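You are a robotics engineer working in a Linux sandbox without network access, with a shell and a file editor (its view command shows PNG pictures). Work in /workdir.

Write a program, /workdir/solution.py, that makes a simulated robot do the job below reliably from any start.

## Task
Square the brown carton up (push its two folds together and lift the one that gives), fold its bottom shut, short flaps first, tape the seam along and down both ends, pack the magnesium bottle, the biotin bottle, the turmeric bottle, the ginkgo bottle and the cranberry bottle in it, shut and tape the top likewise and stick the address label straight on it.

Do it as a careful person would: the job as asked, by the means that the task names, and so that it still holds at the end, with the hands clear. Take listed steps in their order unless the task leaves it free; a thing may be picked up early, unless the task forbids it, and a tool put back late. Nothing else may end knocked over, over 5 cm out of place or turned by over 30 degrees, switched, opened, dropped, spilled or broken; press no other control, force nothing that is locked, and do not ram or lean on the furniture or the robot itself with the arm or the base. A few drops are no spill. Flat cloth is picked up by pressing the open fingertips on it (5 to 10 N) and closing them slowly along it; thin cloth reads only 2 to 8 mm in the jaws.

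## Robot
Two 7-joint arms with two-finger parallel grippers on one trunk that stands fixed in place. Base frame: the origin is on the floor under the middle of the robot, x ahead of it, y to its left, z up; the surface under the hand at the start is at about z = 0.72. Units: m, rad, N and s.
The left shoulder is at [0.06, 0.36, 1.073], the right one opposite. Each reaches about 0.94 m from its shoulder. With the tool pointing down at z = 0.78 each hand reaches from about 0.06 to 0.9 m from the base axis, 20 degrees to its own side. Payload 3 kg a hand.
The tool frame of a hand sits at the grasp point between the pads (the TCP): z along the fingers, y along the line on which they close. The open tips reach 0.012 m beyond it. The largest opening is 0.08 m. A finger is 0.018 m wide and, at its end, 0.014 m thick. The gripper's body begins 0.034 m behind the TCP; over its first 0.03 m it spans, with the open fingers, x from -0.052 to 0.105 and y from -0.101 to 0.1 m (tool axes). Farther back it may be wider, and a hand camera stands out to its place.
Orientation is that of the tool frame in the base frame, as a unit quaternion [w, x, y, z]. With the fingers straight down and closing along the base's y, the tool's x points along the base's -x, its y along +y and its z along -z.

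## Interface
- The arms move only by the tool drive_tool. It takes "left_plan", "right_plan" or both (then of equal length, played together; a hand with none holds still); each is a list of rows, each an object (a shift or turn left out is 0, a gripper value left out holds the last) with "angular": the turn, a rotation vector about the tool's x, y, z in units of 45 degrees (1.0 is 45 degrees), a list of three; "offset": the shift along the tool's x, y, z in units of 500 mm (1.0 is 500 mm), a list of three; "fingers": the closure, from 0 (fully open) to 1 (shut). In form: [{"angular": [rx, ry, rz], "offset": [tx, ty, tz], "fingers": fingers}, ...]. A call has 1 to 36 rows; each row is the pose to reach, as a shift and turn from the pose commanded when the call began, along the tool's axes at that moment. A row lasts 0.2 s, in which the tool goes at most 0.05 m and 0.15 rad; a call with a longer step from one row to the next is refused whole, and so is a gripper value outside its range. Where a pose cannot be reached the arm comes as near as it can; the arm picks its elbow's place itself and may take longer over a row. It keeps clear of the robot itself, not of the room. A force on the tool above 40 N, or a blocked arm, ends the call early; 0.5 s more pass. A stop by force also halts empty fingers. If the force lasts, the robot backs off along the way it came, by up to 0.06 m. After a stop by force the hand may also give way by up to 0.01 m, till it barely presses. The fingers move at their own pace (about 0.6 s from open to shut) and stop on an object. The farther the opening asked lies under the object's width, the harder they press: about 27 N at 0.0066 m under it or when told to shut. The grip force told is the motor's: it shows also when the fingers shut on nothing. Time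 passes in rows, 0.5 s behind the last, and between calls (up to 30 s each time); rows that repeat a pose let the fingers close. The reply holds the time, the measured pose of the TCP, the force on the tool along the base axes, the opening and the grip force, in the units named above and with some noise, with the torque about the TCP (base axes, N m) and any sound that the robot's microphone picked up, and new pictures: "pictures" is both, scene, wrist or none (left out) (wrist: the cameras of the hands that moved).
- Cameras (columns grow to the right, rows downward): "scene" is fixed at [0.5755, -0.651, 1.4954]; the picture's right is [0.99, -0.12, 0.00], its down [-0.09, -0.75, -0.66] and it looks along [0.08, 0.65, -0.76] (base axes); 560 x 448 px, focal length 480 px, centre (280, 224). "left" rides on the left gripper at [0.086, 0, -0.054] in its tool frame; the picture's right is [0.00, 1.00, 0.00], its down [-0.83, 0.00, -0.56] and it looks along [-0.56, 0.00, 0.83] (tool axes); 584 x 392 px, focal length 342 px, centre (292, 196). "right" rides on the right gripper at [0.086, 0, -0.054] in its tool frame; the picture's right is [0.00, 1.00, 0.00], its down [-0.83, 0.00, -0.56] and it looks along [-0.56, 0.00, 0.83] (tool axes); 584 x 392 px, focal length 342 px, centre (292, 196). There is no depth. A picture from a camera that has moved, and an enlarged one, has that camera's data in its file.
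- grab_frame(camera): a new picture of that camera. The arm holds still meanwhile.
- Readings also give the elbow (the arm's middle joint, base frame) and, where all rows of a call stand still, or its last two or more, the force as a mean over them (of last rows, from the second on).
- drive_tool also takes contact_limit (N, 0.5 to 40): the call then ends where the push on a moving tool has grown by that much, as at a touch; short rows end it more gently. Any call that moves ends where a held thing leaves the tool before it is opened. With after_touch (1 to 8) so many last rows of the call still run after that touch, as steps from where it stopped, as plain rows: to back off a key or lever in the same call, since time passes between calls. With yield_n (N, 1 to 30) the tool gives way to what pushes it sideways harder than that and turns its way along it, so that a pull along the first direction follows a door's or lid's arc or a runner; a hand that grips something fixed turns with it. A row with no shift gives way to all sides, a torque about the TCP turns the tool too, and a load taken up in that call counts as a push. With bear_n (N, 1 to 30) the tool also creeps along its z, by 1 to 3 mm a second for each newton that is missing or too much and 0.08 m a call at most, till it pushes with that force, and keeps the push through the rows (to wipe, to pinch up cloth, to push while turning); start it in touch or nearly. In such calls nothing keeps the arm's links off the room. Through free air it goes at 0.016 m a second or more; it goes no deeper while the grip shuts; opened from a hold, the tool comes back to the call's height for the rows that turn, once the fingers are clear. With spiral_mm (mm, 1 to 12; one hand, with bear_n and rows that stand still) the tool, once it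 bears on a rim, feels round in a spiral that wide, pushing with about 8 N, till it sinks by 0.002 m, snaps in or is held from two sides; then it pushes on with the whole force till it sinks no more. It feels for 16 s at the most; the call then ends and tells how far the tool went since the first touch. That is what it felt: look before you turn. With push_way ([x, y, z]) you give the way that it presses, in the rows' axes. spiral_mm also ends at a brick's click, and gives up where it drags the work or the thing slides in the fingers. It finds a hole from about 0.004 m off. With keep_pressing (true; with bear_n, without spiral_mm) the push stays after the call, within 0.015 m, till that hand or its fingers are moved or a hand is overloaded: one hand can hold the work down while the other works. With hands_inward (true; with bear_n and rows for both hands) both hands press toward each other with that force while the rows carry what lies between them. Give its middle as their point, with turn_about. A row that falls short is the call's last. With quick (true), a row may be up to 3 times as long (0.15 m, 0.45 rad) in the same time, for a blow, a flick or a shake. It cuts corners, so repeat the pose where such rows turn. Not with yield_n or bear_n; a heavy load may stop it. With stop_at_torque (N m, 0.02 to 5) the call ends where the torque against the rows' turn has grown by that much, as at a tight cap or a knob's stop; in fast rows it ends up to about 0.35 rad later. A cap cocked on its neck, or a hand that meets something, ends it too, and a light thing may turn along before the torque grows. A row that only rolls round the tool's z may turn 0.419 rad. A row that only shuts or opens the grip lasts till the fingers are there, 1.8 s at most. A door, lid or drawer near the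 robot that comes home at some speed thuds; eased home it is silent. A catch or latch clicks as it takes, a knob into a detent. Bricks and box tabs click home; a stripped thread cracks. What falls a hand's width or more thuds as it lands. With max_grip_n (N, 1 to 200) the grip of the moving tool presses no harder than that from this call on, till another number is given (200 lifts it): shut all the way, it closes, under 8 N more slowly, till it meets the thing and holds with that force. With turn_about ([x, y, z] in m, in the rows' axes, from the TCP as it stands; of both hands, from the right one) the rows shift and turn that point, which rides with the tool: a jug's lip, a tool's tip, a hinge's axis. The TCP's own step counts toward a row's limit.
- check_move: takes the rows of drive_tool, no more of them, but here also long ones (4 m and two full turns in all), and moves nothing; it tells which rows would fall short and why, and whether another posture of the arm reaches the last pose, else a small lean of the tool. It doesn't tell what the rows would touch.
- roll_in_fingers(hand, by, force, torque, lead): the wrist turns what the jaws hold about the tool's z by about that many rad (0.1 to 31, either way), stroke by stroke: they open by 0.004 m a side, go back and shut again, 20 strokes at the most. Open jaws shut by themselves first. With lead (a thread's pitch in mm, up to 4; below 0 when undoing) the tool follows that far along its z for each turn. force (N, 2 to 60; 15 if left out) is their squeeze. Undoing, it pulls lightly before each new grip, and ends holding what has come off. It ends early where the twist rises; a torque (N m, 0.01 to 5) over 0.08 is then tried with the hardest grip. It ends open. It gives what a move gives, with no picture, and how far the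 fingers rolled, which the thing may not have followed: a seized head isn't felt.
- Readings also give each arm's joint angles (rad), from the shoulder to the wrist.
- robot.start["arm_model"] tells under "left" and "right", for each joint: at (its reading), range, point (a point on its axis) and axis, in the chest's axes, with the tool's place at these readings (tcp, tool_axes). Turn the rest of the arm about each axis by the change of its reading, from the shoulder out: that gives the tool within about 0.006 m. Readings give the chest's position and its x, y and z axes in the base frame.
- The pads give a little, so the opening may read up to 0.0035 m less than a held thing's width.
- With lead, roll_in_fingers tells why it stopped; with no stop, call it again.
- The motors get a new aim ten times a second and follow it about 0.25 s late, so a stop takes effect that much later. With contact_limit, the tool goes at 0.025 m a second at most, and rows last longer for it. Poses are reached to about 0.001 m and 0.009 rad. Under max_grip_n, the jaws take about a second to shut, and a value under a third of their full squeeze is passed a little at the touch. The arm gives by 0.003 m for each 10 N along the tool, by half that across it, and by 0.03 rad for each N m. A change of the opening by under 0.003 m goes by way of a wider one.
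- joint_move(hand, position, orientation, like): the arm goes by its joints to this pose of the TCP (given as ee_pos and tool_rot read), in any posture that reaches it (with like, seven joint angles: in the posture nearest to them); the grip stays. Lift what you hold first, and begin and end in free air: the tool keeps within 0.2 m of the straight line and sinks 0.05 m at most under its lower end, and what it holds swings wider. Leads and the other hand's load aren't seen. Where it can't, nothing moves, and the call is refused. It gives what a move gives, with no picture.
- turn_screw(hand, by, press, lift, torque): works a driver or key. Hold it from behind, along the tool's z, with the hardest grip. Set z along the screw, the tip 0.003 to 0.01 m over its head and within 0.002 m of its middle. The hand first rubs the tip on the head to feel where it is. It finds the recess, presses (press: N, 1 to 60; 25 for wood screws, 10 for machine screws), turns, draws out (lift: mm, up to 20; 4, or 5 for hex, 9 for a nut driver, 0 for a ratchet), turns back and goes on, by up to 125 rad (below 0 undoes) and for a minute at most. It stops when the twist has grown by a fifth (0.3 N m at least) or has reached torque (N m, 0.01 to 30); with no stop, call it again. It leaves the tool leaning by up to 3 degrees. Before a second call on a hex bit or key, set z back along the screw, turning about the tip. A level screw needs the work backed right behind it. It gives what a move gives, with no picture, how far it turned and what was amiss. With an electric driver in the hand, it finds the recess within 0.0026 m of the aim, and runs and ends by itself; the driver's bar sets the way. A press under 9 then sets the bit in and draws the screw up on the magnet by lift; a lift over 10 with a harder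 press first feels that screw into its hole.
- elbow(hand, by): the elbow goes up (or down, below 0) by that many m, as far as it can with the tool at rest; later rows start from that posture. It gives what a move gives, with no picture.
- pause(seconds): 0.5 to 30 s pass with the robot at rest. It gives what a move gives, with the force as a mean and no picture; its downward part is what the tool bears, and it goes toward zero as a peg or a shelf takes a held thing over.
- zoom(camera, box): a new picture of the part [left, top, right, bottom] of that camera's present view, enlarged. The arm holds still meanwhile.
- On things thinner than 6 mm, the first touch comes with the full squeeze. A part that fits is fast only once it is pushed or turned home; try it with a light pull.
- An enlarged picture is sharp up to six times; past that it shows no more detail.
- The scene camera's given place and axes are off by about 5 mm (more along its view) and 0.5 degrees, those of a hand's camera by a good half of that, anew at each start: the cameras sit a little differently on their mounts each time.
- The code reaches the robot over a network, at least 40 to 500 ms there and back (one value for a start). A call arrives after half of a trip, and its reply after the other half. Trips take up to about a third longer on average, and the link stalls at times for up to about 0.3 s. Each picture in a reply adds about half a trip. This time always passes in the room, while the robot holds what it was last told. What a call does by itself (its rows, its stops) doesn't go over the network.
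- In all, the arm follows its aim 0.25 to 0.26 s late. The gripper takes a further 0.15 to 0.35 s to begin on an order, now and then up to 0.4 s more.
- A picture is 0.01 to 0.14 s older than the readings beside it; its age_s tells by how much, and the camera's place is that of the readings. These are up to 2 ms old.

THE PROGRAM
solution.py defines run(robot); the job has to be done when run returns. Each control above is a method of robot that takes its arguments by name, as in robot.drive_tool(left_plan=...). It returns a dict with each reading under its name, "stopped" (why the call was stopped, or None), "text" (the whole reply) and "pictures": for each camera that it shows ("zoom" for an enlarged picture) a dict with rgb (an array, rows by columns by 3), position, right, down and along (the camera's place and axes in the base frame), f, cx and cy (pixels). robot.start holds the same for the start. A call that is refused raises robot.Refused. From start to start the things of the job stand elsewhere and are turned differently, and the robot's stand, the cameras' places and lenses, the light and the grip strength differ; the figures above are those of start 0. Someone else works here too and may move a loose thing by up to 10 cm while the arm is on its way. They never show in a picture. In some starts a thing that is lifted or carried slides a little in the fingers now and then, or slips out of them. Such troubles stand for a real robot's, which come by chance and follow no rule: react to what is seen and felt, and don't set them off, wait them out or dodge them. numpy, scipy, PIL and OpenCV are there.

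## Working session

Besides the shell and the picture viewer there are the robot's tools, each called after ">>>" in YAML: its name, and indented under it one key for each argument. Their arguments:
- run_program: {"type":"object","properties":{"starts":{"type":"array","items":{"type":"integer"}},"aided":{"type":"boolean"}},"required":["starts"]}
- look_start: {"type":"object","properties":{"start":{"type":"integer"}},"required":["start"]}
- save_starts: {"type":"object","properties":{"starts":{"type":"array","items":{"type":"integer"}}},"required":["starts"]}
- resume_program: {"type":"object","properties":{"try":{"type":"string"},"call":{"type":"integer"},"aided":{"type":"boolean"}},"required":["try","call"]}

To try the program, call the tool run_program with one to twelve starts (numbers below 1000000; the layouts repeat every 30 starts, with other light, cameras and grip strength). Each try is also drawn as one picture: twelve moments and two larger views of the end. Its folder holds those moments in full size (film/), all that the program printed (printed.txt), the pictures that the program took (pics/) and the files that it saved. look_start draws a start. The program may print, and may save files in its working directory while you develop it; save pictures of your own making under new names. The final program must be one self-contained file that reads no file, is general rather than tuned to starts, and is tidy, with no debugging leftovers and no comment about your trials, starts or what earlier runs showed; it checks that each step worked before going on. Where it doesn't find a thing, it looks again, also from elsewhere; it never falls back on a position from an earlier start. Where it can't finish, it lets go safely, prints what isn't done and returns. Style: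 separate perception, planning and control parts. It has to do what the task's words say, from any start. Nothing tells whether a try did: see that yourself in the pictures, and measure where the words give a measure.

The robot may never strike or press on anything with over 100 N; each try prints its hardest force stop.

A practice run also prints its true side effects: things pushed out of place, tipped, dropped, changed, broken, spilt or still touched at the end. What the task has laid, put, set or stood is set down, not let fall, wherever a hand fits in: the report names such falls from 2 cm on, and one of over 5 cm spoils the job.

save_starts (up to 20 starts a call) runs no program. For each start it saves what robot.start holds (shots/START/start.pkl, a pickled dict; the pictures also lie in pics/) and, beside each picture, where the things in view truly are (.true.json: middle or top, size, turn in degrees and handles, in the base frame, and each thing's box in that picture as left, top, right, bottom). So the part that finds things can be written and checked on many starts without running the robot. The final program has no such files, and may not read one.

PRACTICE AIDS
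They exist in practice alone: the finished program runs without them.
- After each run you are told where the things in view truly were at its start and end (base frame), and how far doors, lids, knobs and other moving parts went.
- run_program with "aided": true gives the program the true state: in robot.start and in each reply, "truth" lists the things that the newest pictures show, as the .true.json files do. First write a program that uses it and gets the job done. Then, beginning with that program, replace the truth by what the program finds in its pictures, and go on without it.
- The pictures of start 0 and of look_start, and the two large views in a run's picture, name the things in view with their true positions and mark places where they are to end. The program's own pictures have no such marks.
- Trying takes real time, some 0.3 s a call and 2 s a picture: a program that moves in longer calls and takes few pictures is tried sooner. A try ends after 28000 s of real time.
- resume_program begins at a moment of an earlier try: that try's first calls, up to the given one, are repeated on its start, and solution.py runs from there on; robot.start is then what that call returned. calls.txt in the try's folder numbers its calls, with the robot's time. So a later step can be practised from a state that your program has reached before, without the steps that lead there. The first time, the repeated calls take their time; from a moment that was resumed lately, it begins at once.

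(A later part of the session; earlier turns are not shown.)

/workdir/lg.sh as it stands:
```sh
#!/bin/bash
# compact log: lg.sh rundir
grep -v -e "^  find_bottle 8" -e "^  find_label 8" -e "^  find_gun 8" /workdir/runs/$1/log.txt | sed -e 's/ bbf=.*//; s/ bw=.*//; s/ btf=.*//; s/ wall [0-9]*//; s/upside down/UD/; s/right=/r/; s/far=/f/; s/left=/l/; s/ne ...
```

>>> run_program:
  starts: [0,2,3,4,5,6,7,8,9,10]
  aided: true

```text
start 0: the program ran to its end; ended at 700 s after 406 calls; force stops 0; side effects: order cranberry on the floor; order cranberry was dropped, not set down; picture: runs/067_start0/film.png
truly, at the start (base frame, m): brown carton middle [0.662, -0.082, 0.722], turned -72.0 degrees; magnesium bottle middle [0.618, 0.085, 0.764], turned -71.0 degrees; brown carton inside top [0.615, -0.097, 0.798], turned -72.0 degrees; biotin bottle middle [0.648, 0.242, 0.758], turned -137.0 degrees; turmeric bottle middle [0.72, 0.125, 0.763], turned -72.0 degrees; ginkgo bottle middle [0.73, 0.2, 0.761], turned -108.0 degrees; cranberry bottle middle [0.831, 0.089, 0.762], turned -123.0 degrees; address label middle [0.89, 0.228, 0.795], turned -87.0 degrees; brown carton back bottom flap middle [0.619, -0.253, 0.731], turned to 0.0 degrees (shut 90.0, open 0.0); display hook middle [0.721, 0.363, 0.755], turned -90.0 degrees; brown carton right bottom flap middle [0.632, -0.281, 0.724], turned to -0.0 degrees (shut 90.0, open 0.0); display hook middle [0.721, 0.415, 0.755], turned -90.0 degrees; stand post middle [0.815, 0.375, 0.809], turned -90.0 degrees; display hook middle [0.721, 0.467, 0.755], turned -90.0 degrees; brown carton front bottom flap middle [0.573, -0.111, 0.722], turned to 0.0 degrees (shut 90.0, open 0.0); brown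 carton back wall middle [0.709, -0.224, 0.731], turned to 178.0 degrees (shut 90.0, open 0.0)
truly, at the end (base frame, m): brown carton middle [0.624, -0.055, 0.777], turned 0.0 degrees; magnesium bottle middle [0.625, -0.134, 0.768], turned -117.0 degrees; brown carton inside top [0.623, -0.132, 0.728], turned 0.0 degrees; biotin bottle middle [0.674, -0.168, 0.765], turned -141.0 degrees; turmeric bottle middle [0.678, -0.107, 0.77], turned -73.0 degrees; ginkgo bottle middle [0.571, -0.163, 0.768], turned 71.0 degrees; address label middle [0.89, 0.228, 0.795], turned -87.0 degrees; brown carton left top flap middle [0.519, -0.131, 0.867], turned to 0.0 degrees (shut 90.0, open 0.0); brown carton right top flap middle [0.733, -0.133, 0.867], turned to -0.0 degrees (shut 90.0, open 0.0); brown carton front top flap middle [0.624, -0.017, 0.836], turned to -85.1 degrees (shut 90.0, open 0.0); brown carton back top flap middle [0.628, -0.247, 0.836], turned to -85.8 degrees (shut 90.0, open 0.0); brown carton left wall middle [0.519, -0.131, 0.777], turned to 87.6 degrees (shut 90.0, open 0.0); brown carton back wall middle [0.629, -0.209, 0.777], turned to 92.4 degrees (shut 90.0, open 0.0); brown carton right wall middle [0.733, -0.133, 0.777], turned to 87.6 degrees (shut 90.0, open 0.0); brown carton left bottom flap middle [0.558, -0.13, 0.725], turned to 89.7 degrees (shut 90.0, open 0.0); brown carton front bottom flap middle [0.623, -0.093, 0.722], turned to 90.0 degrees (shut 90.0, open 0.0)
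truly, parts that move: brown carton back bottom flap turns from 90 (shut) to 0 (open) degrees: 0 at the start, -1.5 to 90.3 on the way, 90 at the end; brown carton right bottom flap turns from 90 (shut) to 0 (open) degrees: -0 at the start, -0 to 92.6 on the way, 89.7 at the end; brown carton front bottom flap turns from 90 (shut) to 0 (open) degrees: 0 at the start, -1.5 to 90.3 on the way, 90 at the end; brown carton back wall turns from 90 (shut) to 0 (open) degrees: 178 at the start, 45 to 178 on the way, 92.4 at the end; brown carton left bottom flap turns from 90 (shut) to 0 (open) degrees: 0 at the start, 0 to 91.2 on the way, 89.7 at the end; brown carton left wall turns from 90 (shut) to 0 (open) degrees: 2 at the start, 2 to 87.7 on the way, 87.6 at the end; brown carton right wall turns from 90 (shut) to 0 (open) degrees: 2 at the start, 2 to 135 on the way, 87.6 at the end; brown carton left top flap turns from 90 (shut) to 0 (open) degrees: 0 at the start, 0 to 0 on the way, 0 at the end
Trying again: the fingers did not catch the magnesium bottle
Trying again: stopped in row 6 (left hand): the held thing left the tool; the commanded pose is now the measured one
Giving up: the cranberry bottle is nowhere to be seen
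Not done: packing the cranberry bottle; shutting and taping the top; sticking the label on

start 2: the program ran to its end; ended at 918 s after 515 calls; force stops 0; side effects: none; picture: runs/067_start2/film.png
truly, at the start (base frame, m): brown carton middle [0.678, -0.104, 0.722], turned -78.0 degrees; magnesium bottle middle [0.615, 0.063, 0.764], turned -92.0 degrees; brown carton inside top [0.63, -0.114, 0.798], turned -78.0 degrees; biotin bottle middle [0.603, 0.211, 0.758], turned -71.0 degrees; turmeric bottle middle [0.709, 0.122, 0.763], turned -57.0 degrees; ginkgo bottle middle [0.621, 0.134, 0.761], turned -86.0 degrees; cranberry bottle middle [0.788, 0.145, 0.762], turned -99.0 degrees; address label middle [0.926, 0.218, 0.795], turned -77.0 degrees; brown carton back bottom flap middle [0.617, -0.269, 0.731], turned to 0.0 degrees (shut 90.0, open 0.0); brown carton right bottom flap middle [0.627, -0.298, 0.724], turned to -0.0 degrees (shut 90.0, open 0.0); brown carton front bottom flap middle [0.587, -0.123, 0.722], turned to 0.0 degrees (shut 90.0, open 0.0); brown carton left bottom flap middle [0.584, -0.093, 0.728], turned to 0.0 degrees (shut 90.0, open 0.0); brown carton back wall middle [0.709, -0.25, 0.731], turned to 178.0 degrees (shut 90.0, open 0.0); brown carton right wall middle [0.715, -0.28, 0.724], turned to 2.0 degrees (shut 90.0, open 0.0); brown carton left wall middle [0.672, -0.074, 0.728], turned to 2.0 degrees (shut 90.0, open 0.0); display hook middle [0.721, 0.363, 0.755], turned -90.0 degrees
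truly, at the end (base frame, m): brown carton middle [0.619, -0.044, 0.777], turned 2.0 degrees; address label middle [0.618, -0.15, 0.835], turned -88.0 degrees; brown carton left top flap middle [0.555, -0.122, 0.829], turned to 89.9 degrees (shut 90.0, open 0.0); brown carton front top flap middle [0.62, -0.083, 0.833], turned to 90.2 degrees (shut 90.0, open 0.0); brown carton back top flap middle [0.628, -0.16, 0.833], turned to 90.2 degrees (shut 90.0, open 0.0); brown carton left wall middle [0.517, -0.124, 0.777], turned to 87.7 degrees (shut 90.0, open 0.0); brown carton back wall middle [0.629, -0.198, 0.777], turned to 92.3 degrees (shut 90.0, open 0.0); brown carton right top flap middle [0.693, -0.121, 0.829], turned to 89.9 degrees (shut 90.0, open 0.0); brown carton right wall middle [0.731, -0.118, 0.777], turned to 87.7 degrees (shut 90.0, open 0.0)
truly, parts that move: brown carton back bottom flap turns from 90 (shut) to 0 (open) degrees: 0 at the start, -1.4 to 90.2 on the way, 90 at the end; brown carton right bottom flap turns from 90 (shut) to 0 (open) degrees: -0 at the start, -0 to 92 on the way, 89.7 at the end; brown carton front bottom flap turns from 90 (shut) to 0 (open) degrees: 0 at the start, -1.5 to 90.2 on the way, 90 at the end; brown carton left bottom flap turns from 90 (shut) to 0 (open) degrees: 0 at the start, 0 to 91.6 on the way, 89.7 at the end; brown carton back wall turns from 90 (shut) to 0 (open) degrees: 178 at the start, 45 to 178 on the way, 92.3 at the end; brown carton right wall turns from 90 (shut) to 0 (open) degrees: 2 at the start, 2 to 135 on the way, 87.7 at the end; brown carton left wall turns from 90 (shut) to 0 (open) degrees: 2 at the start, 2 to 87.8 on the way, 87.7 at the end; brown carton left top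 flap turns from 90 (shut) to 0 (open) degrees: 0 at the start, 0 to 102.6 on the way, 89.9 at the end
The carton is packed, taped and labelled.

start 3: the program ran to its end; ended at 919 s after 516 calls; force stops 0; side effects: none; picture: runs/067_start3/film.png
truly, at the start (base frame, m): brown carton middle [0.701, -0.097, 0.722], turned -100.0 degrees; magnesium bottle middle [0.617, 0.143, 0.764], turned -88.0 degrees; brown carton inside top [0.652, -0.088, 0.798], turned -100.0 degrees; biotin bottle middle [0.625, 0.22, 0.758], turned -115.0 degrees; turmeric bottle middle [0.733, 0.113, 0.763], turned -68.0 degrees; ginkgo bottle middle [0.73, 0.216, 0.761], turned -88.0 degrees; cranberry bottle middle [0.838, 0.04, 0.762], turned -92.0 degrees; address label middle [0.936, 0.243, 0.795], turned -58.0 degrees; brown carton back bottom flap middle [0.584, -0.229, 0.731], turned to 0.0 degrees (shut 90.0, open 0.0); brown carton back wall middle [0.677, -0.244, 0.731], turned to 178.0 degrees (shut 90.0, open 0.0); brown carton front bottom flap middle [0.609, -0.081, 0.722], turned to 0.0 degrees (shut 90.0, open 0.0); brown carton back top flap middle [0.769, -0.26, 0.731], turned to 0.0 degrees (shut 90.0, open 0.0); brown carton left bottom flap middle [0.618, -0.052, 0.728], turned to 0.0 degrees (shut 90.0, open 0.0); brown carton left wall middle [0.706, -0.067, 0.728], turned to 2.0 degrees (shut 90.0, open 0.0); display hook middle [0.721, 0.363, 0.755], turned -90.0 degrees; brown carton front top flap middle [0.794, -0.112, 0.722], turned to 0.0 degrees (shut 90.0, open 0.0)
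truly, at the end (base frame, m): brown carton middle [0.623, -0.04, 0.777], turned 1.0 degrees; address label middle [0.623, -0.145, 0.835], turned -89.0 degrees; brown carton left top flap middle [0.559, -0.116, 0.829], turned to 89.9 degrees (shut 90.0, open 0.0); brown carton front top flap middle [0.624, -0.078, 0.833], turned to 90.2 degrees (shut 90.0, open 0.0); brown carton back top flap middle [0.631, -0.155, 0.833], turned to 90.2 degrees (shut 90.0, open 0.0); brown carton left wall middle [0.521, -0.118, 0.777], turned to 87.5 degrees (shut 90.0, open 0.0); brown carton back wall middle [0.632, -0.193, 0.777], turned to 92.5 degrees (shut 90.0, open 0.0); brown carton right top flap middle [0.696, -0.117, 0.829], turned to 89.9 degrees (shut 90.0, open 0.0); brown carton right wall middle [0.734, -0.115, 0.777], turned to 87.5 degrees (shut 90.0, open 0.0)
truly, parts that move: brown carton back bottom flap turns from 90 (shut) to 0 (open) degrees: 0 at the start, -1.5 to 90.3 on the way, 90 at the end; brown carton back wall turns from 90 (shut) to 0 (open) degrees: 178 at the start, 45 to 178 on the way, 92.5 at the end; brown carton front bottom flap turns from 90 (shut) to 0 (open) degrees: 0 at the start, -1.5 to 90.3 on the way, 90 at the end; brown carton back top flap turns from 90 (shut) to 0 (open) degrees: 0 at the start, -160.3 to 90.6 on the way, 90.2 at the end; brown carton left bottom flap turns from 90 (shut) to 0 (open) degrees: 0 at the start, 0 to 91.1 on the way, 89.7 at the end; brown carton left wall turns from 90 (shut) to 0 (open) degrees: 2 at the start, 2 to 87.9 on the way, 87.5 at the end; brown carton front top flap turns from 90 (shut) to 0 (open) degrees: 0 at the start, -160.5 to 90.3 on the way, 90.2 at the end; brown carton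 left top flap turns from 90 (shut) to 0 (open) degrees: 0 at the start, 0 to 102.6 on the way, 89.9 at the end
The carton is packed, taped and labelled.

start 4: the program ran to its end; ended at 688 s after 399 calls; force stops 0; side effects: none; picture: runs/067_start4/film.png
truly, at the start (base frame, m): brown carton middle [0.692, -0.09, 0.722], turned -70.0 degrees; magnesium bottle middle [0.6, 0.132, 0.764], turned -85.0 degrees; brown carton inside top [0.646, -0.107, 0.798], turned -70.0 degrees; biotin bottle middle [0.628, 0.218, 0.758], turned -108.0 degrees; turmeric bottle middle [0.716, 0.114, 0.763], turned -73.0 degrees; ginkgo bottle middle [0.747, 0.254, 0.761], turned -74.0 degrees; cranberry bottle middle [0.834, 0.028, 0.762], turned -78.0 degrees; address label middle [0.929, 0.211, 0.795], turned -79.0 degrees; brown carton back bottom flap middle [0.656, -0.263, 0.731], turned to 0.0 degrees (shut 90.0, open 0.0); brown carton front bottom flap middle [0.604, -0.122, 0.722], turned to 0.0 degrees (shut 90.0, open 0.0); brown carton left bottom flap middle [0.598, -0.092, 0.728], turned to 0.0 degrees (shut 90.0, open 0.0); brown carton right bottom flap middle [0.67, -0.29, 0.724], turned to -0.0 degrees (shut 90.0, open 0.0); display hook middle [0.721, 0.363, 0.755], turned -90.0 degrees; stand post middle [0.815, 0.375, 0.809], turned -90.0 degrees; display hook middle [0.721, 0.415, 0.755], turned -90.0 degrees; brown carton back wall middle [0.744, -0.23, 0.731], turned to 178.0 degrees (shut 90.0, open 0.0)
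truly, at the end (base frame, m): brown carton middle [0.632, -0.055, 0.777], turned 0.0 degrees; magnesium bottle middle [0.633, -0.129, 0.767], turned -130.0 degrees; brown carton inside top [0.633, -0.132, 0.728], turned 0.0 degrees; biotin bottle middle [0.682, -0.158, 0.765], turned -108.0 degrees; turmeric bottle middle [0.682, -0.103, 0.77], turned -73.0 degrees; ginkgo bottle middle [0.594, 0.086, 0.743], turned 82.0 degrees; cranberry bottle middle [0.777, 0.171, 0.762], turned -78.0 degrees; address label middle [0.929, 0.211, 0.795], turned -79.0 degrees; brown carton left top flap middle [0.529, -0.132, 0.867], turned to 0.0 degrees (shut 90.0, open 0.0); brown carton front top flap middle [0.632, -0.017, 0.836], turned to -85.2 degrees (shut 90.0, open 0.0); brown carton back top flap middle [0.639, -0.247, 0.835], turned to -87.0 degrees (shut 90.0, open 0.0); brown carton left wall middle [0.529, -0.132, 0.777], turned to 87.6 degrees (shut 90.0, open 0.0); brown carton back wall middle [0.639, -0.209, 0.777], turned to 92.4 degrees (shut 90.0, open 0.0); brown carton right top flap middle [0.742, -0.132, 0.867], turned to -0.0 degrees (shut 90.0, open 0.0); brown carton left bottom flap middle [0.567, -0.131, 0.725], turned to 89.7 degrees (shut 90.0, open 0.0); brown carton back bottom flap middle [0.639, -0.171, 0.722], turned to 90.0 degrees (shut 90.0, open 0.0)
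truly, parts that move: brown carton back bottom flap turns from 90 (shut) to 0 (open) degrees: 0 at the start, -1.4 to 90.3 on the way, 90 at the end; brown carton front bottom flap turns from 90 (shut) to 0 (open) degrees: 0 at the start, -1.5 to 90.3 on the way, 90 at the end; brown carton left bottom flap turns from 90 (shut) to 0 (open) degrees: 0 at the start, 0 to 91.9 on the way, 89.7 at the end; brown carton right bottom flap turns from 90 (shut) to 0 (open) degrees: -0 at the start, -0 to 92 on the way, 89.7 at the end; brown carton back wall turns from 90 (shut) to 0 (open) degrees: 178 at the start, 45 to 178 on the way, 92.4 at the end; brown carton left wall turns from 90 (shut) to 0 (open) degrees: 2 at the start, 2 to 87.8 on the way, 87.6 at the end; brown carton left top flap turns from 90 (shut) to 0 (open) degrees: 0 at the start, 0 to 0 on the way, 0 at the end; brown carton front top flap turns from 90 (shut) to 0 (open) degrees: 0 at the start, -160.7 to 2 on the way, -85.2 at the end
Trying again: stopped in row 3 (left hand): the held thing left the tool; the commanded pose is now the measured one
Trying again: stopped in row 13 (left hand): the held thing left the tool; the commanded pose is now the measured one
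Trying again: the fingers did not catch the ginkgo bottle

start 5: the program ran to its end; ended at 1035 s after 592 calls; force stops 0; side effects: none; picture: runs/067_start5/film.png
truly, at the start (base frame, m): brown carton middle [0.708, -0.083, 0.722], turned -91.0 degrees; magnesium bottle middle [0.616, 0.142, 0.764], turned -96.0 degrees; brown carton inside top [0.659, -0.082, 0.798], turned -91.0 degrees; biotin bottle middle [0.671, 0.218, 0.758], turned -86.0 degrees; turmeric bottle middle [0.696, 0.104, 0.763], turned -62.0 degrees; ginkgo bottle middle [0.756, 0.234, 0.761], turned -69.0 degrees; cranberry bottle middle [0.793, 0.077, 0.762], turned -64.0 degrees; address label middle [0.912, 0.233, 0.795], turned -97.0 degrees; display hook middle [0.721, 0.363, 0.755], turned -90.0 degrees; brown carton back bottom flap middle [0.612, -0.232, 0.731], turned to 0.0 degrees (shut 90.0, open 0.0); display hook middle [0.721, 0.415, 0.755], turned -90.0 degrees; stand post middle [0.815, 0.375, 0.809], turned -90.0 degrees; brown carton front bottom flap middle [0.614, -0.082, 0.722], turned to 0.0 degrees (shut 90.0, open 0.0); brown carton right bottom flap middle [0.615, -0.262, 0.724], turned to -0.0 degrees (shut 90.0, open 0.0); brown carton left bottom flap middle [0.619, -0.052, 0.728], turned to 0.0 degrees (shut 90.0, open 0.0); display hook middle [0.721, 0.467, 0.755], turned -90.0 degrees
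truly, at the end (base frame, m): brown carton middle [0.656, -0.026, 0.851], turned -176.0 degrees; magnesium bottle middle [0.616, 0.142, 0.764], turned -96.0 degrees; brown carton inside top [0.661, -0.102, 0.901], turned -176.0 degrees; biotin bottle middle [0.671, 0.218, 0.758], turned -86.0 degrees; turmeric bottle middle [0.696, 0.104, 0.763], turned -62.0 degrees; ginkgo bottle middle [0.756, 0.234, 0.761], turned -69.0 degrees; cranberry bottle middle [0.793, 0.077, 0.762], turned -64.0 degrees; address label middle [0.912, 0.233, 0.795], turned -97.0 degrees; brown carton right bottom flap middle [0.589, -0.108, 0.903], turned to 89.7 degrees (shut 90.0, open 0.0); brown carton back bottom flap middle [0.657, -0.141, 0.907], turned to 89.9 degrees (shut 90.0, open 0.0); brown carton front bottom flap middle [0.659, -0.064, 0.907], turned to 90.0 degrees (shut 90.0, open 0.0); brown carton right wall middle [0.551, -0.109, 0.851], turned to 87.4 degrees (shut 90.0, open 0.0); brown carton back wall middle [0.659, -0.179, 0.851], turned to 92.6 degrees (shut 90.0, open 0.0); brown carton left bottom flap middle [0.726, -0.097, 0.903], turned to 89.7 degrees (shut 90.0, open 0.0); brown carton right top flap middle [0.551, -0.109, 0.762], turned to -0.0 degrees (shut 90.0, open 0.0); brown carton left wall middle [0.764, -0.096, 0.851], turned to 87.4 degrees (shut 90.0, open 0.0)
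truly, parts that move: brown carton back bottom flap turns from 90 (shut) to 0 (open) degrees: 0 at the start, -1.3 to 90.2 on the way, 89.9 at the end; brown carton front bottom flap turns from 90 (shut) to 0 (open) degrees: 0 at the start, -1.4 to 90.2 on the way, 90 at the end; brown carton right bottom flap turns from 90 (shut) to 0 (open) degrees: -0 at the start, -0 to 92.1 on the way, 89.7 at the end; brown carton left bottom flap turns from 90 (shut) to 0 (open) degrees: 0 at the start, 0 to 91 on the way, 89.7 at the end; brown carton back wall turns from 90 (shut) to 0 (open) degrees: 178 at the start, 45 to 178 on the way, 92.6 at the end; brown carton right wall turns from 90 (shut) to 0 (open) degrees: 2 at the start, 2 to 135 on the way, 87.4 at the end; brown carton left wall turns from 90 (shut) to 0 (open) degrees: 2 at the start, 2 to 87.8 on the way, 87.4 at the end; brown carton left top flap turns from 90 (shut) to 0 (open) degrees: 0 at the start, 0 to 0 on the way, 0 at the end

start 6: the program ran to its end; ended at 1002 s after 520 calls; force stops 1, the hardest at 40 N; side effects: none; picture: runs/067_start6/film.png
truly, at the start (base frame, m): brown carton middle [0.685, -0.04, 0.722], turned -89.0 degrees; magnesium bottle middle [0.606, 0.142, 0.764], turned -87.0 degrees; brown carton inside top [0.636, -0.041, 0.798], turned -89.0 degrees; biotin bottle middle [0.669, 0.266, 0.758], turned -89.0 degrees; turmeric bottle middle [0.723, 0.12, 0.763], turned -66.0 degrees; ginkgo bottle middle [0.744, 0.243, 0.761], turned -76.0 degrees; cranberry bottle middle [0.825, 0.176, 0.762], turned -101.0 degrees; address label middle [0.941, 0.172, 0.795], turned -98.0 degrees; brown carton back bottom flap middle [0.595, -0.192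, 0.731], turned to 0.0 degrees (shut 90.0, open 0.0); brown carton back wall middle [0.689, -0.189, 0.731], turned to 178.0 degrees (shut 90.0, open 0.0); brown carton front bottom flap middle [0.592, -0.042, 0.722], turned to 0.0 degrees (shut 90.0, open 0.0); brown carton left bottom flap middle [0.595, -0.012, 0.728], turned to 0.0 degrees (shut 90.0, open 0.0); brown carton left wall middle [0.685, -0.01, 0.728], turned to 2.0 degrees (shut 90.0, open 0.0); brown carton back top flap middle [0.783, -0.187, 0.731], turned to 0.0 degrees (shut 90.0, open 0.0); display hook middle [0.721, 0.363, 0.755], turned -90.0 degrees; brown carton front top flap middle [0.779, -0.037, 0.722], turned to 0.0 degrees (shut 90.0, open 0.0)
truly, at the end (base frame, m): brown carton middle [0.616, -0.031, 0.777], turned 0.0 degrees; address label middle [0.941, 0.172, 0.795], turned -98.0 degrees; brown carton left top flap middle [0.55, -0.107, 0.829], turned to 89.8 degrees (shut 90.0, open 0.0); brown carton front top flap middle [0.616, -0.069, 0.833], turned to 90.1 degrees (shut 90.0, open 0.0); brown carton back top flap middle [0.622, -0.147, 0.833], turned to 90.1 degrees (shut 90.0, open 0.0); brown carton left wall middle [0.512, -0.108, 0.777], turned to 87.7 degrees (shut 90.0, open 0.0); brown carton back wall middle [0.622, -0.185, 0.777], turned to 92.3 degrees (shut 90.0, open 0.0); brown carton right top flap middle [0.688, -0.109, 0.829], turned to 89.8 degrees (shut 90.0, open 0.0); brown carton right wall middle [0.726, -0.108, 0.777], turned to 87.7 degrees (shut 90.0, open 0.0)
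truly, parts that move: brown carton back bottom flap turns from 90 (shut) to 0 (open) degrees: 0 at the start, -1.5 to 90.3 on the way, 90 at the end; brown carton back wall turns from 90 (shut) to 0 (open) degrees: 178 at the start, 45 to 178 on the way, 92.3 at the end; brown carton front bottom flap turns from 90 (shut) to 0 (open) degrees: 0 at the start, -1.5 to 90.3 on the way, 90 at the end; brown carton left bottom flap turns from 90 (shut) to 0 (open) degrees: 0 at the start, 0 to 91.3 on the way, 89.7 at the end; brown carton left wall turns from 90 (shut) to 0 (open) degrees: 2 at the start, 2 to 87.7 on the way, 87.7 at the end; brown carton back top flap turns from 90 (shut) to 0 (open) degrees: 0 at the start, -158.2 to 90.6 on the way, 90.1 at the end; brown carton front top flap turns from 90 (shut) to 0 (open) degrees: 0 at the start, -159.5 to 90.3 on the way, 90.1 at the end; brown carton left top flap turns from 90 (shut) to 0 (open) degrees: 0 at the start, 0 to 102.6 on the way, 89.8 at the end
Trying again: the fingers did not catch the ginkgo bottle
Trying again: stopped in row 7 (right hand): the held thing left the tool; the commanded pose is now the measured one
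Trying again: stopped in row 24 (left hand): the force on the tool passed its limit at 40 N (the readings are from after the stop); the commanded pose is now the measured one

start 7: the program ran to its end; ended at 1151 s after 640 calls; force stops 1, the hardest at 40 N; side effects: none; picture: runs/067_start7/film.png
truly, at the start (base frame, m): brown carton middle [0.744, -0.03, 0.722], turned -93.0 degrees; magnesium bottle middle [0.607, 0.13, 0.764], turned -75.0 degrees; brown carton inside top [0.694, -0.027, 0.798], turned -93.0 degrees; biotin bottle middle [0.685, 0.232, 0.758], turned -102.0 degrees; turmeric bottle middle [0.7, 0.128, 0.763], turned -59.0 degrees; ginkgo bottle middle [0.766, 0.242, 0.761], turned -114.0 degrees; cranberry bottle middle [0.824, 0.147, 0.762], turned -115.0 degrees; address label middle [0.935, 0.201, 0.795], turned -80.0 degrees; display hook middle [0.721, 0.363, 0.755], turned -90.0 degrees; stand post middle [0.815, 0.375, 0.809], turned -90.0 degrees; brown carton back bottom flap middle [0.643, -0.175, 0.731], turned to 0.0 degrees (shut 90.0, open 0.0); display hook middle [0.721, 0.415, 0.755], turned -90.0 degrees; brown carton right bottom flap middle [0.645, -0.205, 0.724], turned to -0.0 degrees (shut 90.0, open 0.0); stand post middle [0.815, 0.455, 0.809], turned -90.0 degrees; brown carton front bottom flap middle [0.65, -0.025, 0.722], turned to 0.0 degrees (shut 90.0, open 0.0); brown carton back wall middle [0.737, -0.179, 0.731], turned to 178.0 degrees (shut 90.0, open 0.0)
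truly, at the end (base frame, m): brown carton middle [0.658, -0.026, 0.851], turned 179.0 degrees; magnesium bottle middle [0.607, 0.13, 0.764], turned -75.0 degrees; biotin bottle middle [0.685, 0.232, 0.758], turned -102.0 degrees; turmeric bottle middle [0.7, 0.128, 0.763], turned -59.0 degrees; ginkgo bottle middle [0.766, 0.242, 0.761], turned -114.0 degrees; cranberry bottle middle [0.824, 0.147, 0.762], turned -115.0 degrees; address label middle [0.935, 0.201, 0.795], turned -80.0 degrees; brown carton back bottom flap middle [0.649, -0.149, 0.93], turned to 52.6 degrees (shut 90.0, open 0.0); brown carton front bottom flap middle [0.657, -0.056, 0.93], turned to 52.8 degrees (shut 90.0, open 0.0); brown carton right bottom flap middle [0.584, -0.103, 0.904], turned to 88.8 degrees (shut 90.0, open 0.0); brown carton right wall middle [0.546, -0.101, 0.851], turned to 87.4 degrees (shut 90.0, open 0.0); brown carton back wall middle [0.649, -0.179, 0.851], turned to 92.6 degrees (shut 90.0, open 0.0); brown carton left bottom flap middle [0.722, -0.102, 0.904], turned to 88.8 degrees (shut 90.0, open 0.0); brown carton right top flap middle [0.546, -0.101, 0.762], turned to -0.0 degrees (shut 90.0, open 0.0); brown carton left wall middle [0.76, -0.105, 0.851], turned to 87.4 degrees (shut 90.0, open 0.0); brown carton back top flap middle [0.649, -0.178, 0.758], turned to 1.4 degrees (shut 90.0, open 0.0)
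truly, parts that move: brown carton back bottom flap turns from 90 (shut) to 0 (open) degrees: 0 at the start, -1.5 to 90.3 on the way, 52.6 at the end; brown carton right bottom flap turns from 90 (shut) to 0 (open) degrees: -0 at the start, -0 to 91.9 on the way, 88.8 at the end; brown carton front bottom flap turns from 90 (shut) to 0 (open) degrees: 0 at the start, -1.5 to 90.3 on the way, 52.8 at the end; brown carton back wall turns from 90 (shut) to 0 (open) degrees: 178 at the start, 45 to 178 on the way, 92.6 at the end; brown carton left bottom flap turns from 90 (shut) to 0 (open) degrees: 0 at the start, 0 to 91.2 on the way, 88.8 at the end; brown carton right wall turns from 90 (shut) to 0 (open) degrees: 2 at the start, 2 to 135 on the way, 87.4 at the end; brown carton left wall turns from 90 (shut) to 0 (open) degrees: 2 at the start, 2 to 88 on the way, 87.4 at the end; brown carton left top flap turns from 90 (shut) to 0 (open) degrees: 0 at the start, 0 to 0 on the way, 0 at the end
Trying again: stopped in row 24 (left hand): the force on the tool passed its limit at 40 N (the readings are from after the stop); the commanded pose is now the measured one

start 8: the program ran to its end; ended at 1079 s after 605 calls; force stops 2, the hardest at 40 N; side effects: none; picture: runs/067_start8/film.png
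truly, at the start (base frame, m): brown carton middle [0.704, -0.089, 0.722], turned -96.0 degrees; magnesium bottle middle [0.6, 0.138, 0.764], turned -98.0 degrees; brown carton inside top [0.655, -0.084, 0.798], turned -96.0 degrees; biotin bottle middle [0.618, 0.222, 0.758], turned -91.0 degrees; turmeric bottle middle [0.677, 0.09, 0.763], turned -30.0 degrees; ginkgo bottle middle [0.736, 0.253, 0.761], turned -81.0 degrees; cranberry bottle middle [0.768, 0.13, 0.762], turned -61.0 degrees; address label middle [0.925, 0.161, 0.795], turned -115.0 degrees; display hook middle [0.721, 0.363, 0.755], turned -90.0 degrees; stand post middle [0.815, 0.375, 0.809], turned -90.0 degrees; display hook middle [0.721, 0.415, 0.755], turned -90.0 degrees; stand post middle [0.815, 0.455, 0.809], turned -90.0 degrees; brown carton back bottom flap middle [0.596, -0.229, 0.731], turned to 0.0 degrees (shut 90.0, open 0.0); display hook middle [0.721, 0.467, 0.755], turned -90.0 degrees; brown carton right bottom flap middle [0.597, -0.259, 0.724], turned to -0.0 degrees (shut 90.0, open 0.0); brown carton back wall middle [0.69, -0.238, 0.731], turned to 178.0 degrees (shut 90.0, open 0.0)
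truly, at the end (base frame, m): brown carton middle [0.625, -0.04, 0.777], turned -2.0 degrees; address label middle [0.617, -0.147, 0.835], turned -92.0 degrees; brown carton left top flap middle [0.557, -0.113, 0.829], turned to 89.9 degrees (shut 90.0, open 0.0); brown carton back top flap middle [0.628, -0.155, 0.833], turned to 90.2 degrees (shut 90.0, open 0.0); brown carton front top flap middle [0.624, -0.078, 0.833], turned to 90.2 degrees (shut 90.0, open 0.0); brown carton left wall middle [0.519, -0.114, 0.777], turned to 87.5 degrees (shut 90.0, open 0.0); brown carton back wall middle [0.627, -0.193, 0.777], turned to 92.5 degrees (shut 90.0, open 0.0); brown carton right top flap middle [0.694, -0.12, 0.829], turned to 89.9 degrees (shut 90.0, open 0.0); brown carton front bottom flap middle [0.624, -0.078, 0.722], turned to 90.0 degrees (shut 90.0, open 0.0); brown carton right wall middle [0.732, -0.119, 0.777], turned to 87.5 degrees (shut 90.0, open 0.0)
truly, parts that move: brown carton back bottom flap turns from 90 (shut) to 0 (open) degrees: 0 at the start, -1.4 to 90.1 on the way, 90 at the end; brown carton right bottom flap turns from 90 (shut) to 0 (open) degrees: -0 at the start, -0 to 91.9 on the way, 89.7 at the end; brown carton back wall turns from 90 (shut) to 0 (open) degrees: 178 at the start, 45 to 178 on the way, 92.5 at the end; brown carton left bottom flap turns from 90 (shut) to 0 (open) degrees: 0 at the start, 0 to 91.7 on the way, 89.7 at the end; brown carton right wall turns from 90 (shut) to 0 (open) degrees: 2 at the start, 2 to 135 on the way, 87.5 at the end; brown carton front bottom flap turns from 90 (shut) to 0 (open) degrees: 0 at the start, -1.5 to 90.1 on the way, 90 at the end; brown carton left wall turns from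 90 (shut) to 0 (open) degrees: 2 at the start, 2 to 87.6 on the way, 87.5 at the end; brown carton back top flap turns from 90 (shut) to 0 (open) degrees: 0 at the start, -163.5 to 90.6 on the way, 90.2 at the end
Trying again: stopped in row 24 (left hand): the force on the tool passed its limit at 40 N (the readings are from after the stop); the commanded pose is now the measured one
Trying again: stopped in row 24 (left hand): the force on the tool passed its limit at 40 N (the readings are from after the stop); the commanded pose is now the measured one
The carton is packed, taped and labelled.

start 9: the program ran to its end; ended at 1042 s after 739 calls; force stops 1, the hardest at 40 N; side effects: none; picture: runs/067_start9/film.png
truly, at the start (base frame, m): brown carton middle [0.684, -0.042, 0.722], turned -71.0 degrees; magnesium bottle middle [0.606, 0.123, 0.764], turned -65.0 degrees; brown carton inside top [0.637, -0.058, 0.798], turned -71.0 degrees; biotin bottle middle [0.704, 0.239, 0.758], turned -109.0 degrees; turmeric bottle middle [0.715, 0.125, 0.763], turned -65.0 degrees; ginkgo bottle middle [0.79, 0.197, 0.761], turned -81.0 degrees; cranberry bottle middle [0.866, 0.064, 0.762], turned -100.0 degrees; address label middle [0.913, 0.213, 0.795], turned -111.0 degrees; display hook middle [0.721, 0.363, 0.755], turned -90.0 degrees; stand post middle [0.815, 0.375, 0.809], turned -90.0 degrees; brown carton back bottom flap middle [0.643, -0.214, 0.731], turned to 0.0 degrees (shut 90.0, open 0.0); display hook middle [0.721, 0.415, 0.755], turned -90.0 degrees; brown carton right bottom flap middle [0.657, -0.241, 0.724], turned to -0.0 degrees (shut 90.0, open 0.0); brown carton front bottom flap middle [0.595, -0.072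, 0.722], turned to 0.0 degrees (shut 90.0, open 0.0); brown carton left bottom flap middle [0.589, -0.043, 0.728], turned to 0.0 degrees (shut 90.0, open 0.0); display hook middle [0.721, 0.467, 0.755], turned -90.0 degrees
truly, at the end (base frame, m): brown carton middle [0.659, -0.031, 0.851], turned -178.0 degrees; magnesium bottle middle [0.606, 0.123, 0.764], turned -65.0 degrees; biotin bottle middle [0.704, 0.239, 0.758], turned -109.0 degrees; turmeric bottle middle [0.715, 0.125, 0.763], turned -65.0 degrees; ginkgo bottle middle [0.79, 0.197, 0.761], turned -81.0 degrees; cranberry bottle middle [0.595, 0.226, 0.762], turned -99.0 degrees; address label middle [0.913, 0.213, 0.795], turned -111.0 degrees; brown carton back bottom flap middle [0.659, -0.155, 0.93], turned to 52.4 degrees (shut 90.0, open 0.0); brown carton front bottom flap middle [0.66, -0.061, 0.93], turned to 52.6 degrees (shut 90.0, open 0.0); brown carton right bottom flap middle [0.591, -0.112, 0.904], turned to 88.6 degrees (shut 90.0, open 0.0); brown carton right wall middle [0.553, -0.112, 0.851], turned to 88.0 degrees (shut 90.0, open 0.0); brown carton back wall middle [0.66, -0.185, 0.851], turned to 92.0 degrees (shut 90.0, open 0.0); brown carton left bottom flap middle [0.728, -0.104, 0.904], turned to 88.6 degrees (shut 90.0, open 0.0); brown carton right top flap middle [0.553, -0.112, 0.762], turned to -0.0 degrees (shut 90.0, open 0.0); brown carton left wall middle [0.766, -0.104, 0.851], turned to 88.0 degrees (shut 90.0, open 0.0); brown carton back top flap middle [0.66, -0.184, 0.758], turned to 1.2 degrees (shut 90.0, open 0.0)
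truly, parts that move: brown carton back bottom flap turns from 90 (shut) to 0 (open) degrees: 0 at the start, -1.5 to 90.3 on the way, 52.4 at the end; brown carton right bottom flap turns from 90 (shut) to 0 (open) degrees: -0 at the start, -0 to 92.3 on the way, 88.6 at the end; brown carton front bottom flap turns from 90 (shut) to 0 (open) degrees: 0 at the start, -1.5 to 90.3 on the way, 52.6 at the end; brown carton left bottom flap turns from 90 (shut) to 0 (open) degrees: 0 at the start, -0.1 to 91.3 on the way, 88.6 at the end; brown carton left wall turns from 90 (shut) to 0 (open) degrees: 2 at the start, 2 to 88 on the way, 88 at the end; brown carton back wall turns from 90 (shut) to 0 (open) degrees: 178 at the start, 45 to 178 on the way, 92 at the end; brown carton right wall turns from 90 (shut) to 0 (open) degrees: 2 at the start, 2 to 135 on the way, 88 at the end; brown carton left top flap turns from 90 (shut) to 0 (open) degrees: 0 at the start, 0 to 0 on the way, 0 at the end
Trying again: stopped in row 23 (left hand): the force on the tool passed its limit at 40 N (the readings are from after the stop); the commanded pose is now the measured one

start 10: the program ran to its end; ended at 1146 s after 665 calls; force stops 1, the hardest at 40 N; side effects: none; picture: runs/067_start10/film.png
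truly, at the start (base frame, m): brown carton middle [0.687, -0.041, 0.722], turned -99.0 degrees; magnesium bottle middle [0.629, 0.133, 0.764], turned -58.0 degrees; brown carton inside top [0.638, -0.033, 0.798], turned -99.0 degrees; biotin bottle middle [0.627, 0.226, 0.758], turned -136.0 degrees; turmeric bottle middle [0.719, 0.121, 0.763], turned -67.0 degrees; ginkgo bottle middle [0.74, 0.246, 0.761], turned -69.0 degrees; cranberry bottle middle [0.824, 0.101, 0.762], turned -102.0 degrees; address label middle [0.926, 0.249, 0.795], turned -65.0 degrees; brown carton back wall middle [0.663, -0.189, 0.731], turned to 178.0 degrees (shut 90.0, open 0.0); brown carton right wall middle [0.658, -0.219, 0.724], turned to 2.0 degrees (shut 90.0, open 0.0); brown carton right bottom flap middle [0.569, -0.204, 0.724], turned to -0.0 degrees (shut 90.0, open 0.0); brown carton back bottom flap middle [0.57, -0.174, 0.731], turned to 0.0 degrees (shut 90.0, open 0.0); brown carton right top flap middle [0.747, -0.233, 0.724], turned to -0.0 degrees (shut 90.0, open 0.0); brown carton back top flap middle [0.756, -0.204, 0.731], turned to 0.0 degrees (shut 90.0, open 0.0); red tape gun middle [0.785, -0.417, 0.749], turned 2.0 degrees; brown carton front bottom flap middle [0.594, -0.026, 0.722], turned to 0.0 degrees (shut 90.0, open 0.0)
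truly, at the end (base frame, m): magnesium bottle middle [0.629, 0.133, 0.764], turned -58.0 degrees; biotin bottle middle [0.627, 0.226, 0.758], turned -136.0 degrees; turmeric bottle middle [0.719, 0.121, 0.763], turned -67.0 degrees; ginkgo bottle middle [0.74, 0.246, 0.761], turned -69.0 degrees; cranberry bottle middle [0.824, 0.101, 0.762], turned -102.0 degrees; address label middle [0.926, 0.249, 0.795], turned -65.0 degrees
truly, parts that move: brown carton back wall turns from 90 (shut) to 0 (open) degrees: 178 at the start, 45 to 178 on the way, 91.4 at the end; brown carton right wall turns from 90 (shut) to 0 (open) degrees: 2 at the start, 2 to 135 on the way, 88.6 at the end; brown carton right bottom flap turns from 90 (shut) to 0 (open) degrees: -0 at the start, -0 to 92.5 on the way, 90 at the end; brown carton back bottom flap turns from 90 (shut) to 0 (open) degrees: 0 at the start, -1.5 to 90.3 on the way, 90.3 at the end; brown carton right top flap turns from 90 (shut) to 0 (open) degrees: -0 at the start, -0 to 0.1 on the way, 0.1 at the end; brown carton back top flap turns from 90 (shut) to 0 (open) degrees: 0 at the start, -1.5 to 2 on the way, 1.5 at the end; brown carton front bottom flap turns from 90 (shut) to 0 (open) degrees: 0 at the start, -1.5 to 90.3 on the way, 90.3 at the end; brown carton left bottom flap turns from 90 (shut) to 0 (open) degrees: 0 at the start, 0 to 91.2 on the way, 90 at the end
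Trying again: stopped in row 24 (left hand): the force on the tool passed its limit at 40 N (the readings are from after the stop); the commanded pose is now the measured one
Trying again: the carton cannot be made out
Trying again: the carton cannot be made out
Trying again: the carton cannot be made out
Trying again: the carton cannot be made out
Trying again: the carton cannot be made out
Trying again: the carton cannot be made out
Trying again: the carton cannot be made out
Trying again: the carton cannot be made out
Trying again: the carton cannot be made out
Trying again: the carton cannot be made out
Trying again: the carton cannot be made out
Trying again: the carton cannot be made out
Giving up: the carton cannot be made out
Not done: shutting and taping the bottom; packing the magnesium bottle; packing the biotin bottle; packing the turmeric bottle; packing the ginkgo bottle; packing the cranberry bottle; shutting and taping the top; sticking the label on
```

```bash
cd /workdir; for s in 5 7 9 10; do echo == $s; ./lg.sh 067_start$s 150 | sed -n '/STEP seal/,$p' | grep -v "find_\|^  see" | head -24; done
```

```text
== 5
STEP seal call 157 t=300
  roll 6 5 6 5 6 5 4 4 3 5 6 6 7 6 7 6 [-1. -1. -1.]
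  roll 7 8 6 7 6 9 7 7 6 0 1 -0 -0 4 5 5 5 4 6 [ 5. -1. -1.]
  TEXT 222 tape:1501 heard: snap
STEP seal call 242 t=446
  roll 4 5 4 5 5 5 5 4 2 2 1 6 8 8 6 7 [-1.  0. -2.]
  roll 8 7 7 8 7 6 8 7 7 0 0 0 0 4 5 6 5 4 6 [ 4.  0. -3.]
  TEXT 313 tape:1501 heard: snap
STEP seal call 333 t=596
  roll 4 4 4 5 5 4 4 5 3 5 6 7 6 7 6 9 [-0. -0. -2.]
  roll 7 6 7 8 6 10 6 5 6 0 0 0 1 4 4 5 6 5 5 [ 5. -0. -3.]
  TEXT 401 tape:1501 heard: snap
STEP seal call 421 t=743
  roll 5 5 5 5 5 5 5 4 2 4 7 8 8 7 8 7 [-1.  0. -2.]
  roll 7 9 10 9 8 7 6 7 8 -1 -0 1 -0 4 5 5 5 5 7 [ 4.  0. -1.]
  TEXT 486 tape:1501 heard: snap
STEP seal call 506 t=886
  roll 6 5 5 5 4 5 4 6 4 4 8 7 6 7 8 6 [-2.  1. -1.]
  roll 7 9 8 8 6 8 7 8 7 0 -0 1 0 5 5 5 6 4 7 [ 2.  1. -1.]
  TEXT 572 tape:1501 heard: snap
STEP seal call 592 t=1034
STOPPED by dev
END t=1034 calls 592
== 7
STEP seal call 138 t=293
  roll 4 4 4 4 4 4 4 3 2 4 3 6 6 7 6 6 [-10.  -1.  -3.]
  roll 11 9 9 11 6 6 5 6 6 0 -0 0 0 -0 4 4 5 5 4 [ 3. -1. -8.]
STEP seal call 240 t=470
  roll 4 4 4 5 4 4 4 2 3 -0 -0 5 6 6 6 8 [-7. -1. -6.]
  roll 16 5 6 6 7 7 6 6 5 -0 -1 -1 -1 0 4 5 5 5 5 [  6.  -1. -18.]
STEP seal call 355 t=662
  roll 4 4 5 4 4 5 4 2 1 2 -0 6 6 6 6 6 [-8. -1. -6.]
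  roll 16 5 8 6 6 7 6 6 7 -0 0 -0 -0 1 2 4 5 5 5 [  7.  -1. -14.]
STEP seal call 464 t=846
  roll 4 4 5 5 4 4 5 2 3 1 0 7 6 7 8 6 [-9.  0. -7.]
  roll 16 4 6 6 5 7 6 6 8 1 1 -0 -1 0 4 5 4 5 4 [  5.   0. -14.]
STEP seal call 576 t=1033
  roll 4 5 4 4 4 4 4 4 4 3 5 5 6 7 6 6 [-13.   1.  -2.]
  TEXT 625 tape:1496 stopped in row 24 (left hand): the force on the tool passed its limit at 40 N (the readings are from after the stop); the command
PRINT Trying again: stopped in row 24 (left hand): the force on the tool passed its limit at 40 N (the readings are from after the stop); the commande
STEP seal call 640 t=1150
STOPPED by dev
END t=1150 calls 640
== 9
STEP seal call 156 t=281
  roll 4 4 4 4 4 5 4 3 3 0 0 3 7 7 7 7 [-20.  -2.  -7.]
  roll 11 11 11 7 6 7 6 6 1 -1 -0 -0 0 -1 1 -1 4 4 5 [  6.  -2. -23.]
STEP seal call 286 t=446
  roll 3 4 4 4 5 4 4 3 2 5 1 5 7 6 7 7 [-17.  -1.  -6.]
  TEXT 339 tape:1496 stopped in row 23 (left hand): the force on the tool passed its limit at 40 N (the readings are from after the stop); the command
PRINT Trying again: stopped in row 23 (left hand): the force on the tool passed its limit at 40 N (the readings are from after the stop); the commande
STEP seal call 354 t=542
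  roll 4 4 4 4 4 4 4 3 3 0 0 4 7 8 6 7 [-18.   1.  -6.]
  roll 18 5 7 6 7 6 6 6 -0 -1 -1 0 1 0 1 -0 2 4 4 [ 10.   1. -25.]
STEP seal call 488 t=714
  roll 4 4 4 4 4 4 5 4 2 3 -1 7 8 7 6 6 [-18.  -0.  -5.]
  roll 12 13 10 9 7 6 6 6 -0 -1 -1 0 1 0 0 1 5 4 4 [  5.  -0. -20.]
STEP seal call 609 t=873
  roll 4 5 4 4 4 4 5 4 3 -0 0 5 7 7 7 7 [-18.   1.  -5.]
  roll 18 4 7 7 6 7 6 6 -1 0 0 -0 -0 0 -1 3 4 4 4 [  7.   1. -24.]
STEP seal call 739 t=1041
STOPPED by dev
END t=1041 calls 739
== 10
STEP seal call 140 t=282
  roll 4 4 4 4 4 4 5 4 3 4 4 6 6 9 8 8 [-5.  2. -1.]
  roll 8 7 7 9 6 6 6 7 7 0 -0 -0 -0 -0 4 4 6 4 5 [ 7.  2. -4.]
STEP seal call 236 t=438
  roll 4 4 4 4 4 4 5 3 2 -0 1 5 7 8 7 8 [-7. -1. -7.]
  roll 15 6 6 6 7 6 7 7 6 1 1 0 -0 0 5 5 4 5 4 [  7.  -1. -12.]
STEP seal call 343 t=602
  roll 4 4 4 4 5 4 4 4 0 -0 -0 3 5 5 6 7 [ -8.  -1. -10.]
  TEXT 393 tape:1496 stopped in row 24 (left hand): the force on the tool passed its limit at 40 N (the readings are from after the stop); the command
PRINT Trying again: stopped in row 24 (left hand): the force on the tool passed its limit at 40 N (the readings are from after the stop); the commande
STEP seal call 408 t=707
  roll 4 4 4 4 5 4 4 4 5 5 2 6 6 7 5 5 [-7.  1. -7.]
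  TEXT 457 tape:1496 heard: thud
  roll -0 -0 1 0 1 -0 0 -0 -0 0 0 1 -0 1 0 0 1 1 -0 [ 35.   1. -88.]
PRINT Trying again: the carton cannot be made out
PRINT Trying again: the carton cannot be made out
PRINT Trying again: the carton cannot be made out
PRINT Trying again: the carton cannot be made out
PRINT Trying again: the carton cannot be made out
PRINT Trying again: the carton cannot be made out
PRINT Trying again: the carton cannot be made out
PRINT Trying again: the carton cannot be made out
PRINT Trying again: the carton cannot be made out
PRINT Trying again: the carton cannot be made out
```

```bash
cd /workdir; tr_(){ awk -v a=$2 -v b=$3 '$1>=a && $1<=b' runs/$1/trace.txt | sed 's/ q\[[^]]*\]//g; s/drive //; s/roll_along:[0-9]*/ra/; s/heard: //' | cut -c1-${4:-110}; }; tr_ 067_start9 158 212 | grep -v "take_gun\|come"; ./lg.sh 067_start9 | sed -n '/STEP seal/,$p' | grep "^  see" | head -4;  ./lg.sh 067_start5 | sed -n '/STEP seal/,$p' | grep "^  see" | head -4
```

```text
159 290 seal:1470 L [ 0.618 -0.125  0.927] F[-0.8 -0.1 12.4] g0.0782 | 
160 292 seal:1471 L [ 0.618 -0.125  0.923] F[-0.2  0.2 14.1] g0.0777 | 
173 315 tape:1486 R [ 0.806 -0.299  1.171] F[-0.8  1.  -4.6] g0.0219 | 
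174 316 tape:1486 R [ 0.824 -0.283  1.176] F[-0.3 -0.7 -3.7] g0.0219 | 
175 318 tape:1488 R [ 0.822 -0.121  1.046] F[-0.8 -0.1 -4.1] g0.0219 | 
176 320 pause tape:1489 | 
177 322 tape:1491 R [ 0.808 -0.123  1.046] F[ 2.1  0.8 -4.4] g0.0219 | stopped in row 8 (right hand): the forc
178 322 ra R [ 0.808 -0.125  1.052] F[ 3.3  0.5 -4.5] g0.0223 | 
179 323 ra R [ 0.807 -0.124  1.052] F[ 3.3  0.7 -3.7] g0.0223 | 
180 324 ra R [ 0.806 -0.125  1.052] F[ 3.7  0.8 -4.6] g0.0224 | 
181 325 ra R [ 0.806 -0.124  1.051] F[ 3.8  0.6 -4.4] g0.0225 | 
182 326 ra R [ 0.805 -0.125  1.052] F[ 3.5  0.5 -3.7] g0.0224 | 
183 326 ra R [ 0.803 -0.125  1.052] F[ 4.2 -0.8 -3.7] g0.0224 | 
184 327 ra R [ 0.802 -0.125  1.052] F[ 3.6  0.4 -3.4] g0.0225 | 
185 328 ra R [ 0.801 -0.125  1.052] F[ 4.3  0.  -4.4] g0.0225 | 
186 329 ra R [ 0.8   -0.125  1.064] F[ 3.6  0.8 -4.3] g0.0230 | 
187 330 ra R [ 0.798 -0.125  1.064] F[ 4.4  0.  -4.1] g0.0232 | 
188 330 ra R [ 0.799 -0.126  1.077] F[ 3.9 -0.2 -4.4] g0.0233 | 
189 332 ra R [ 0.798 -0.126  1.089] F[ 2.9  0.2 -4.1] g0.0233 | 
190 332 ra R [ 0.798 -0.126  1.089] F[ 2.1  0.3 -4.2] g0.0233 | 
191 333 ra R [ 0.795 -0.125  1.089] F[ 4.7  0.  -3.5] g0.0234 | 
192 334 ra R [ 0.794 -0.125  1.096] F[ 1.9 -0.2 -2.9] g0.0234 | 
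193 335 ra R [ 0.794 -0.125  1.096] F[ 2.1 -1.1 -2.5] g0.0234 | 
194 336 ra R [ 0.792 -0.126  1.098] F[ 2.6 -0.7  1.1] g0.0234 | 
195 336 ra R [ 0.791 -0.126  1.098] F[ 3.3 -0.5  1.4] g0.0234 | 
196 337 ra R [ 0.789 -0.126  1.098] F[ 3.7 -0.1  0.9] g0.0234 | 
197 338 ra R [ 0.789 -0.126  1.098] F[ 4.1 -0.4  1.1] g0.0234 | 
198 339 ra R [ 0.788 -0.125  1.099] F[ 3.3  0.2 -2.9] g0.0234 | 
199 339 ra R [ 0.786 -0.124  1.103] F[ 1.4 -0.1 -1.1] g0.0234 | 
200 340 ra R [ 0.782 -0.126  1.107] F[-0.1 -1.3 -3.8] g0.0221 | 
201 341 ra R [ 0.777 -0.125  1.109] F[ 0.6  0.4 -3.9] g0.0221 | 
202 342 ra R [ 0.769 -0.126  1.108] F[ 0.   0.6 -4. ] g0.0221 | 
203 343 ra R [ 0.768 -0.126  1.107] F[-0.4 -0.3 -4. ] g0.0221 | 
204 344 ra R [ 0.769 -0.126  1.106] F[-0.7 -0.6 -4.8] g0.0221 | 
205 344 ra R [ 0.768 -0.126  1.105] F[ 0.4 -0.1 -4.3] g0.0221 | 
206 345 ra R [ 0.768 -0.126  1.105] F[ 0.   0.8 -3.5] g0.0221 | 
207 346 ra R [ 0.768 -0.126  1.104] F[ 1.3  0.6 -0.6] g0.0221 | 
208 347 ra R [ 0.76  -0.125  1.104] F[1.4 0.  2.7] g0.0221 | 
209 348 ra R [ 0.745 -0.126  1.104] F[-0.3  0.5 -0.8] g0.0221 | 
210 349 ra R [ 0.745 -0.126  1.104] F[-0.1  0.9 -0.2] g0.0221 | 
211 349 ra R [ 0.745 -0.126  1.104] F[ 0.1 -0.5  2.6] g0.0221 | 
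212 350 ra R [ 0.73  -0.127  1.104] F[1.6 0.1 2.6] g0.0221 | 
  see 163 UD x=0.658 y=-0.122 yaw=1 c88 r90 f88 l88 n88 sup 0.98 err [1. 2. 0.] -0
  see 279 UD x=0.659 y=-0.121 yaw=2 c87 r89 f88 l53 n88 sup 0.90 err [ 2. -2.  0.] 1
  see 286 UD x=0.658 y=-0.120 yaw=2 c88 r51 f88 l52 n88 sup 0.80 err [-0. -1.  0.] 1
  see 293 UD x=0.658 y=-0.118 yaw=0 c89 r90 f88 l88 n88 sup 0.96 err [1. 2. 0.] -1
  see 164 UD x=0.655 y=-0.118 yaw=1 c87 r90 f88 l90 n88 sup 0.93 err [1. 3. 0.] 0
  see 235 UD x=0.656 y=-0.116 yaw=2 c88 r67 f88 l91 n88 sup 0.82 err [-0. -0.  0.] -0
  see 242 UD x=0.656 y=-0.115 yaw=2 c87 r87 f88 l88 n88 sup 0.75 err [0. 1. 0.] -0
  see 249 UD x=0.657 y=-0.113 yaw=2 c87 r90 f88 l88 n88 sup 0.92 err [2. 4. 0.] -0
```

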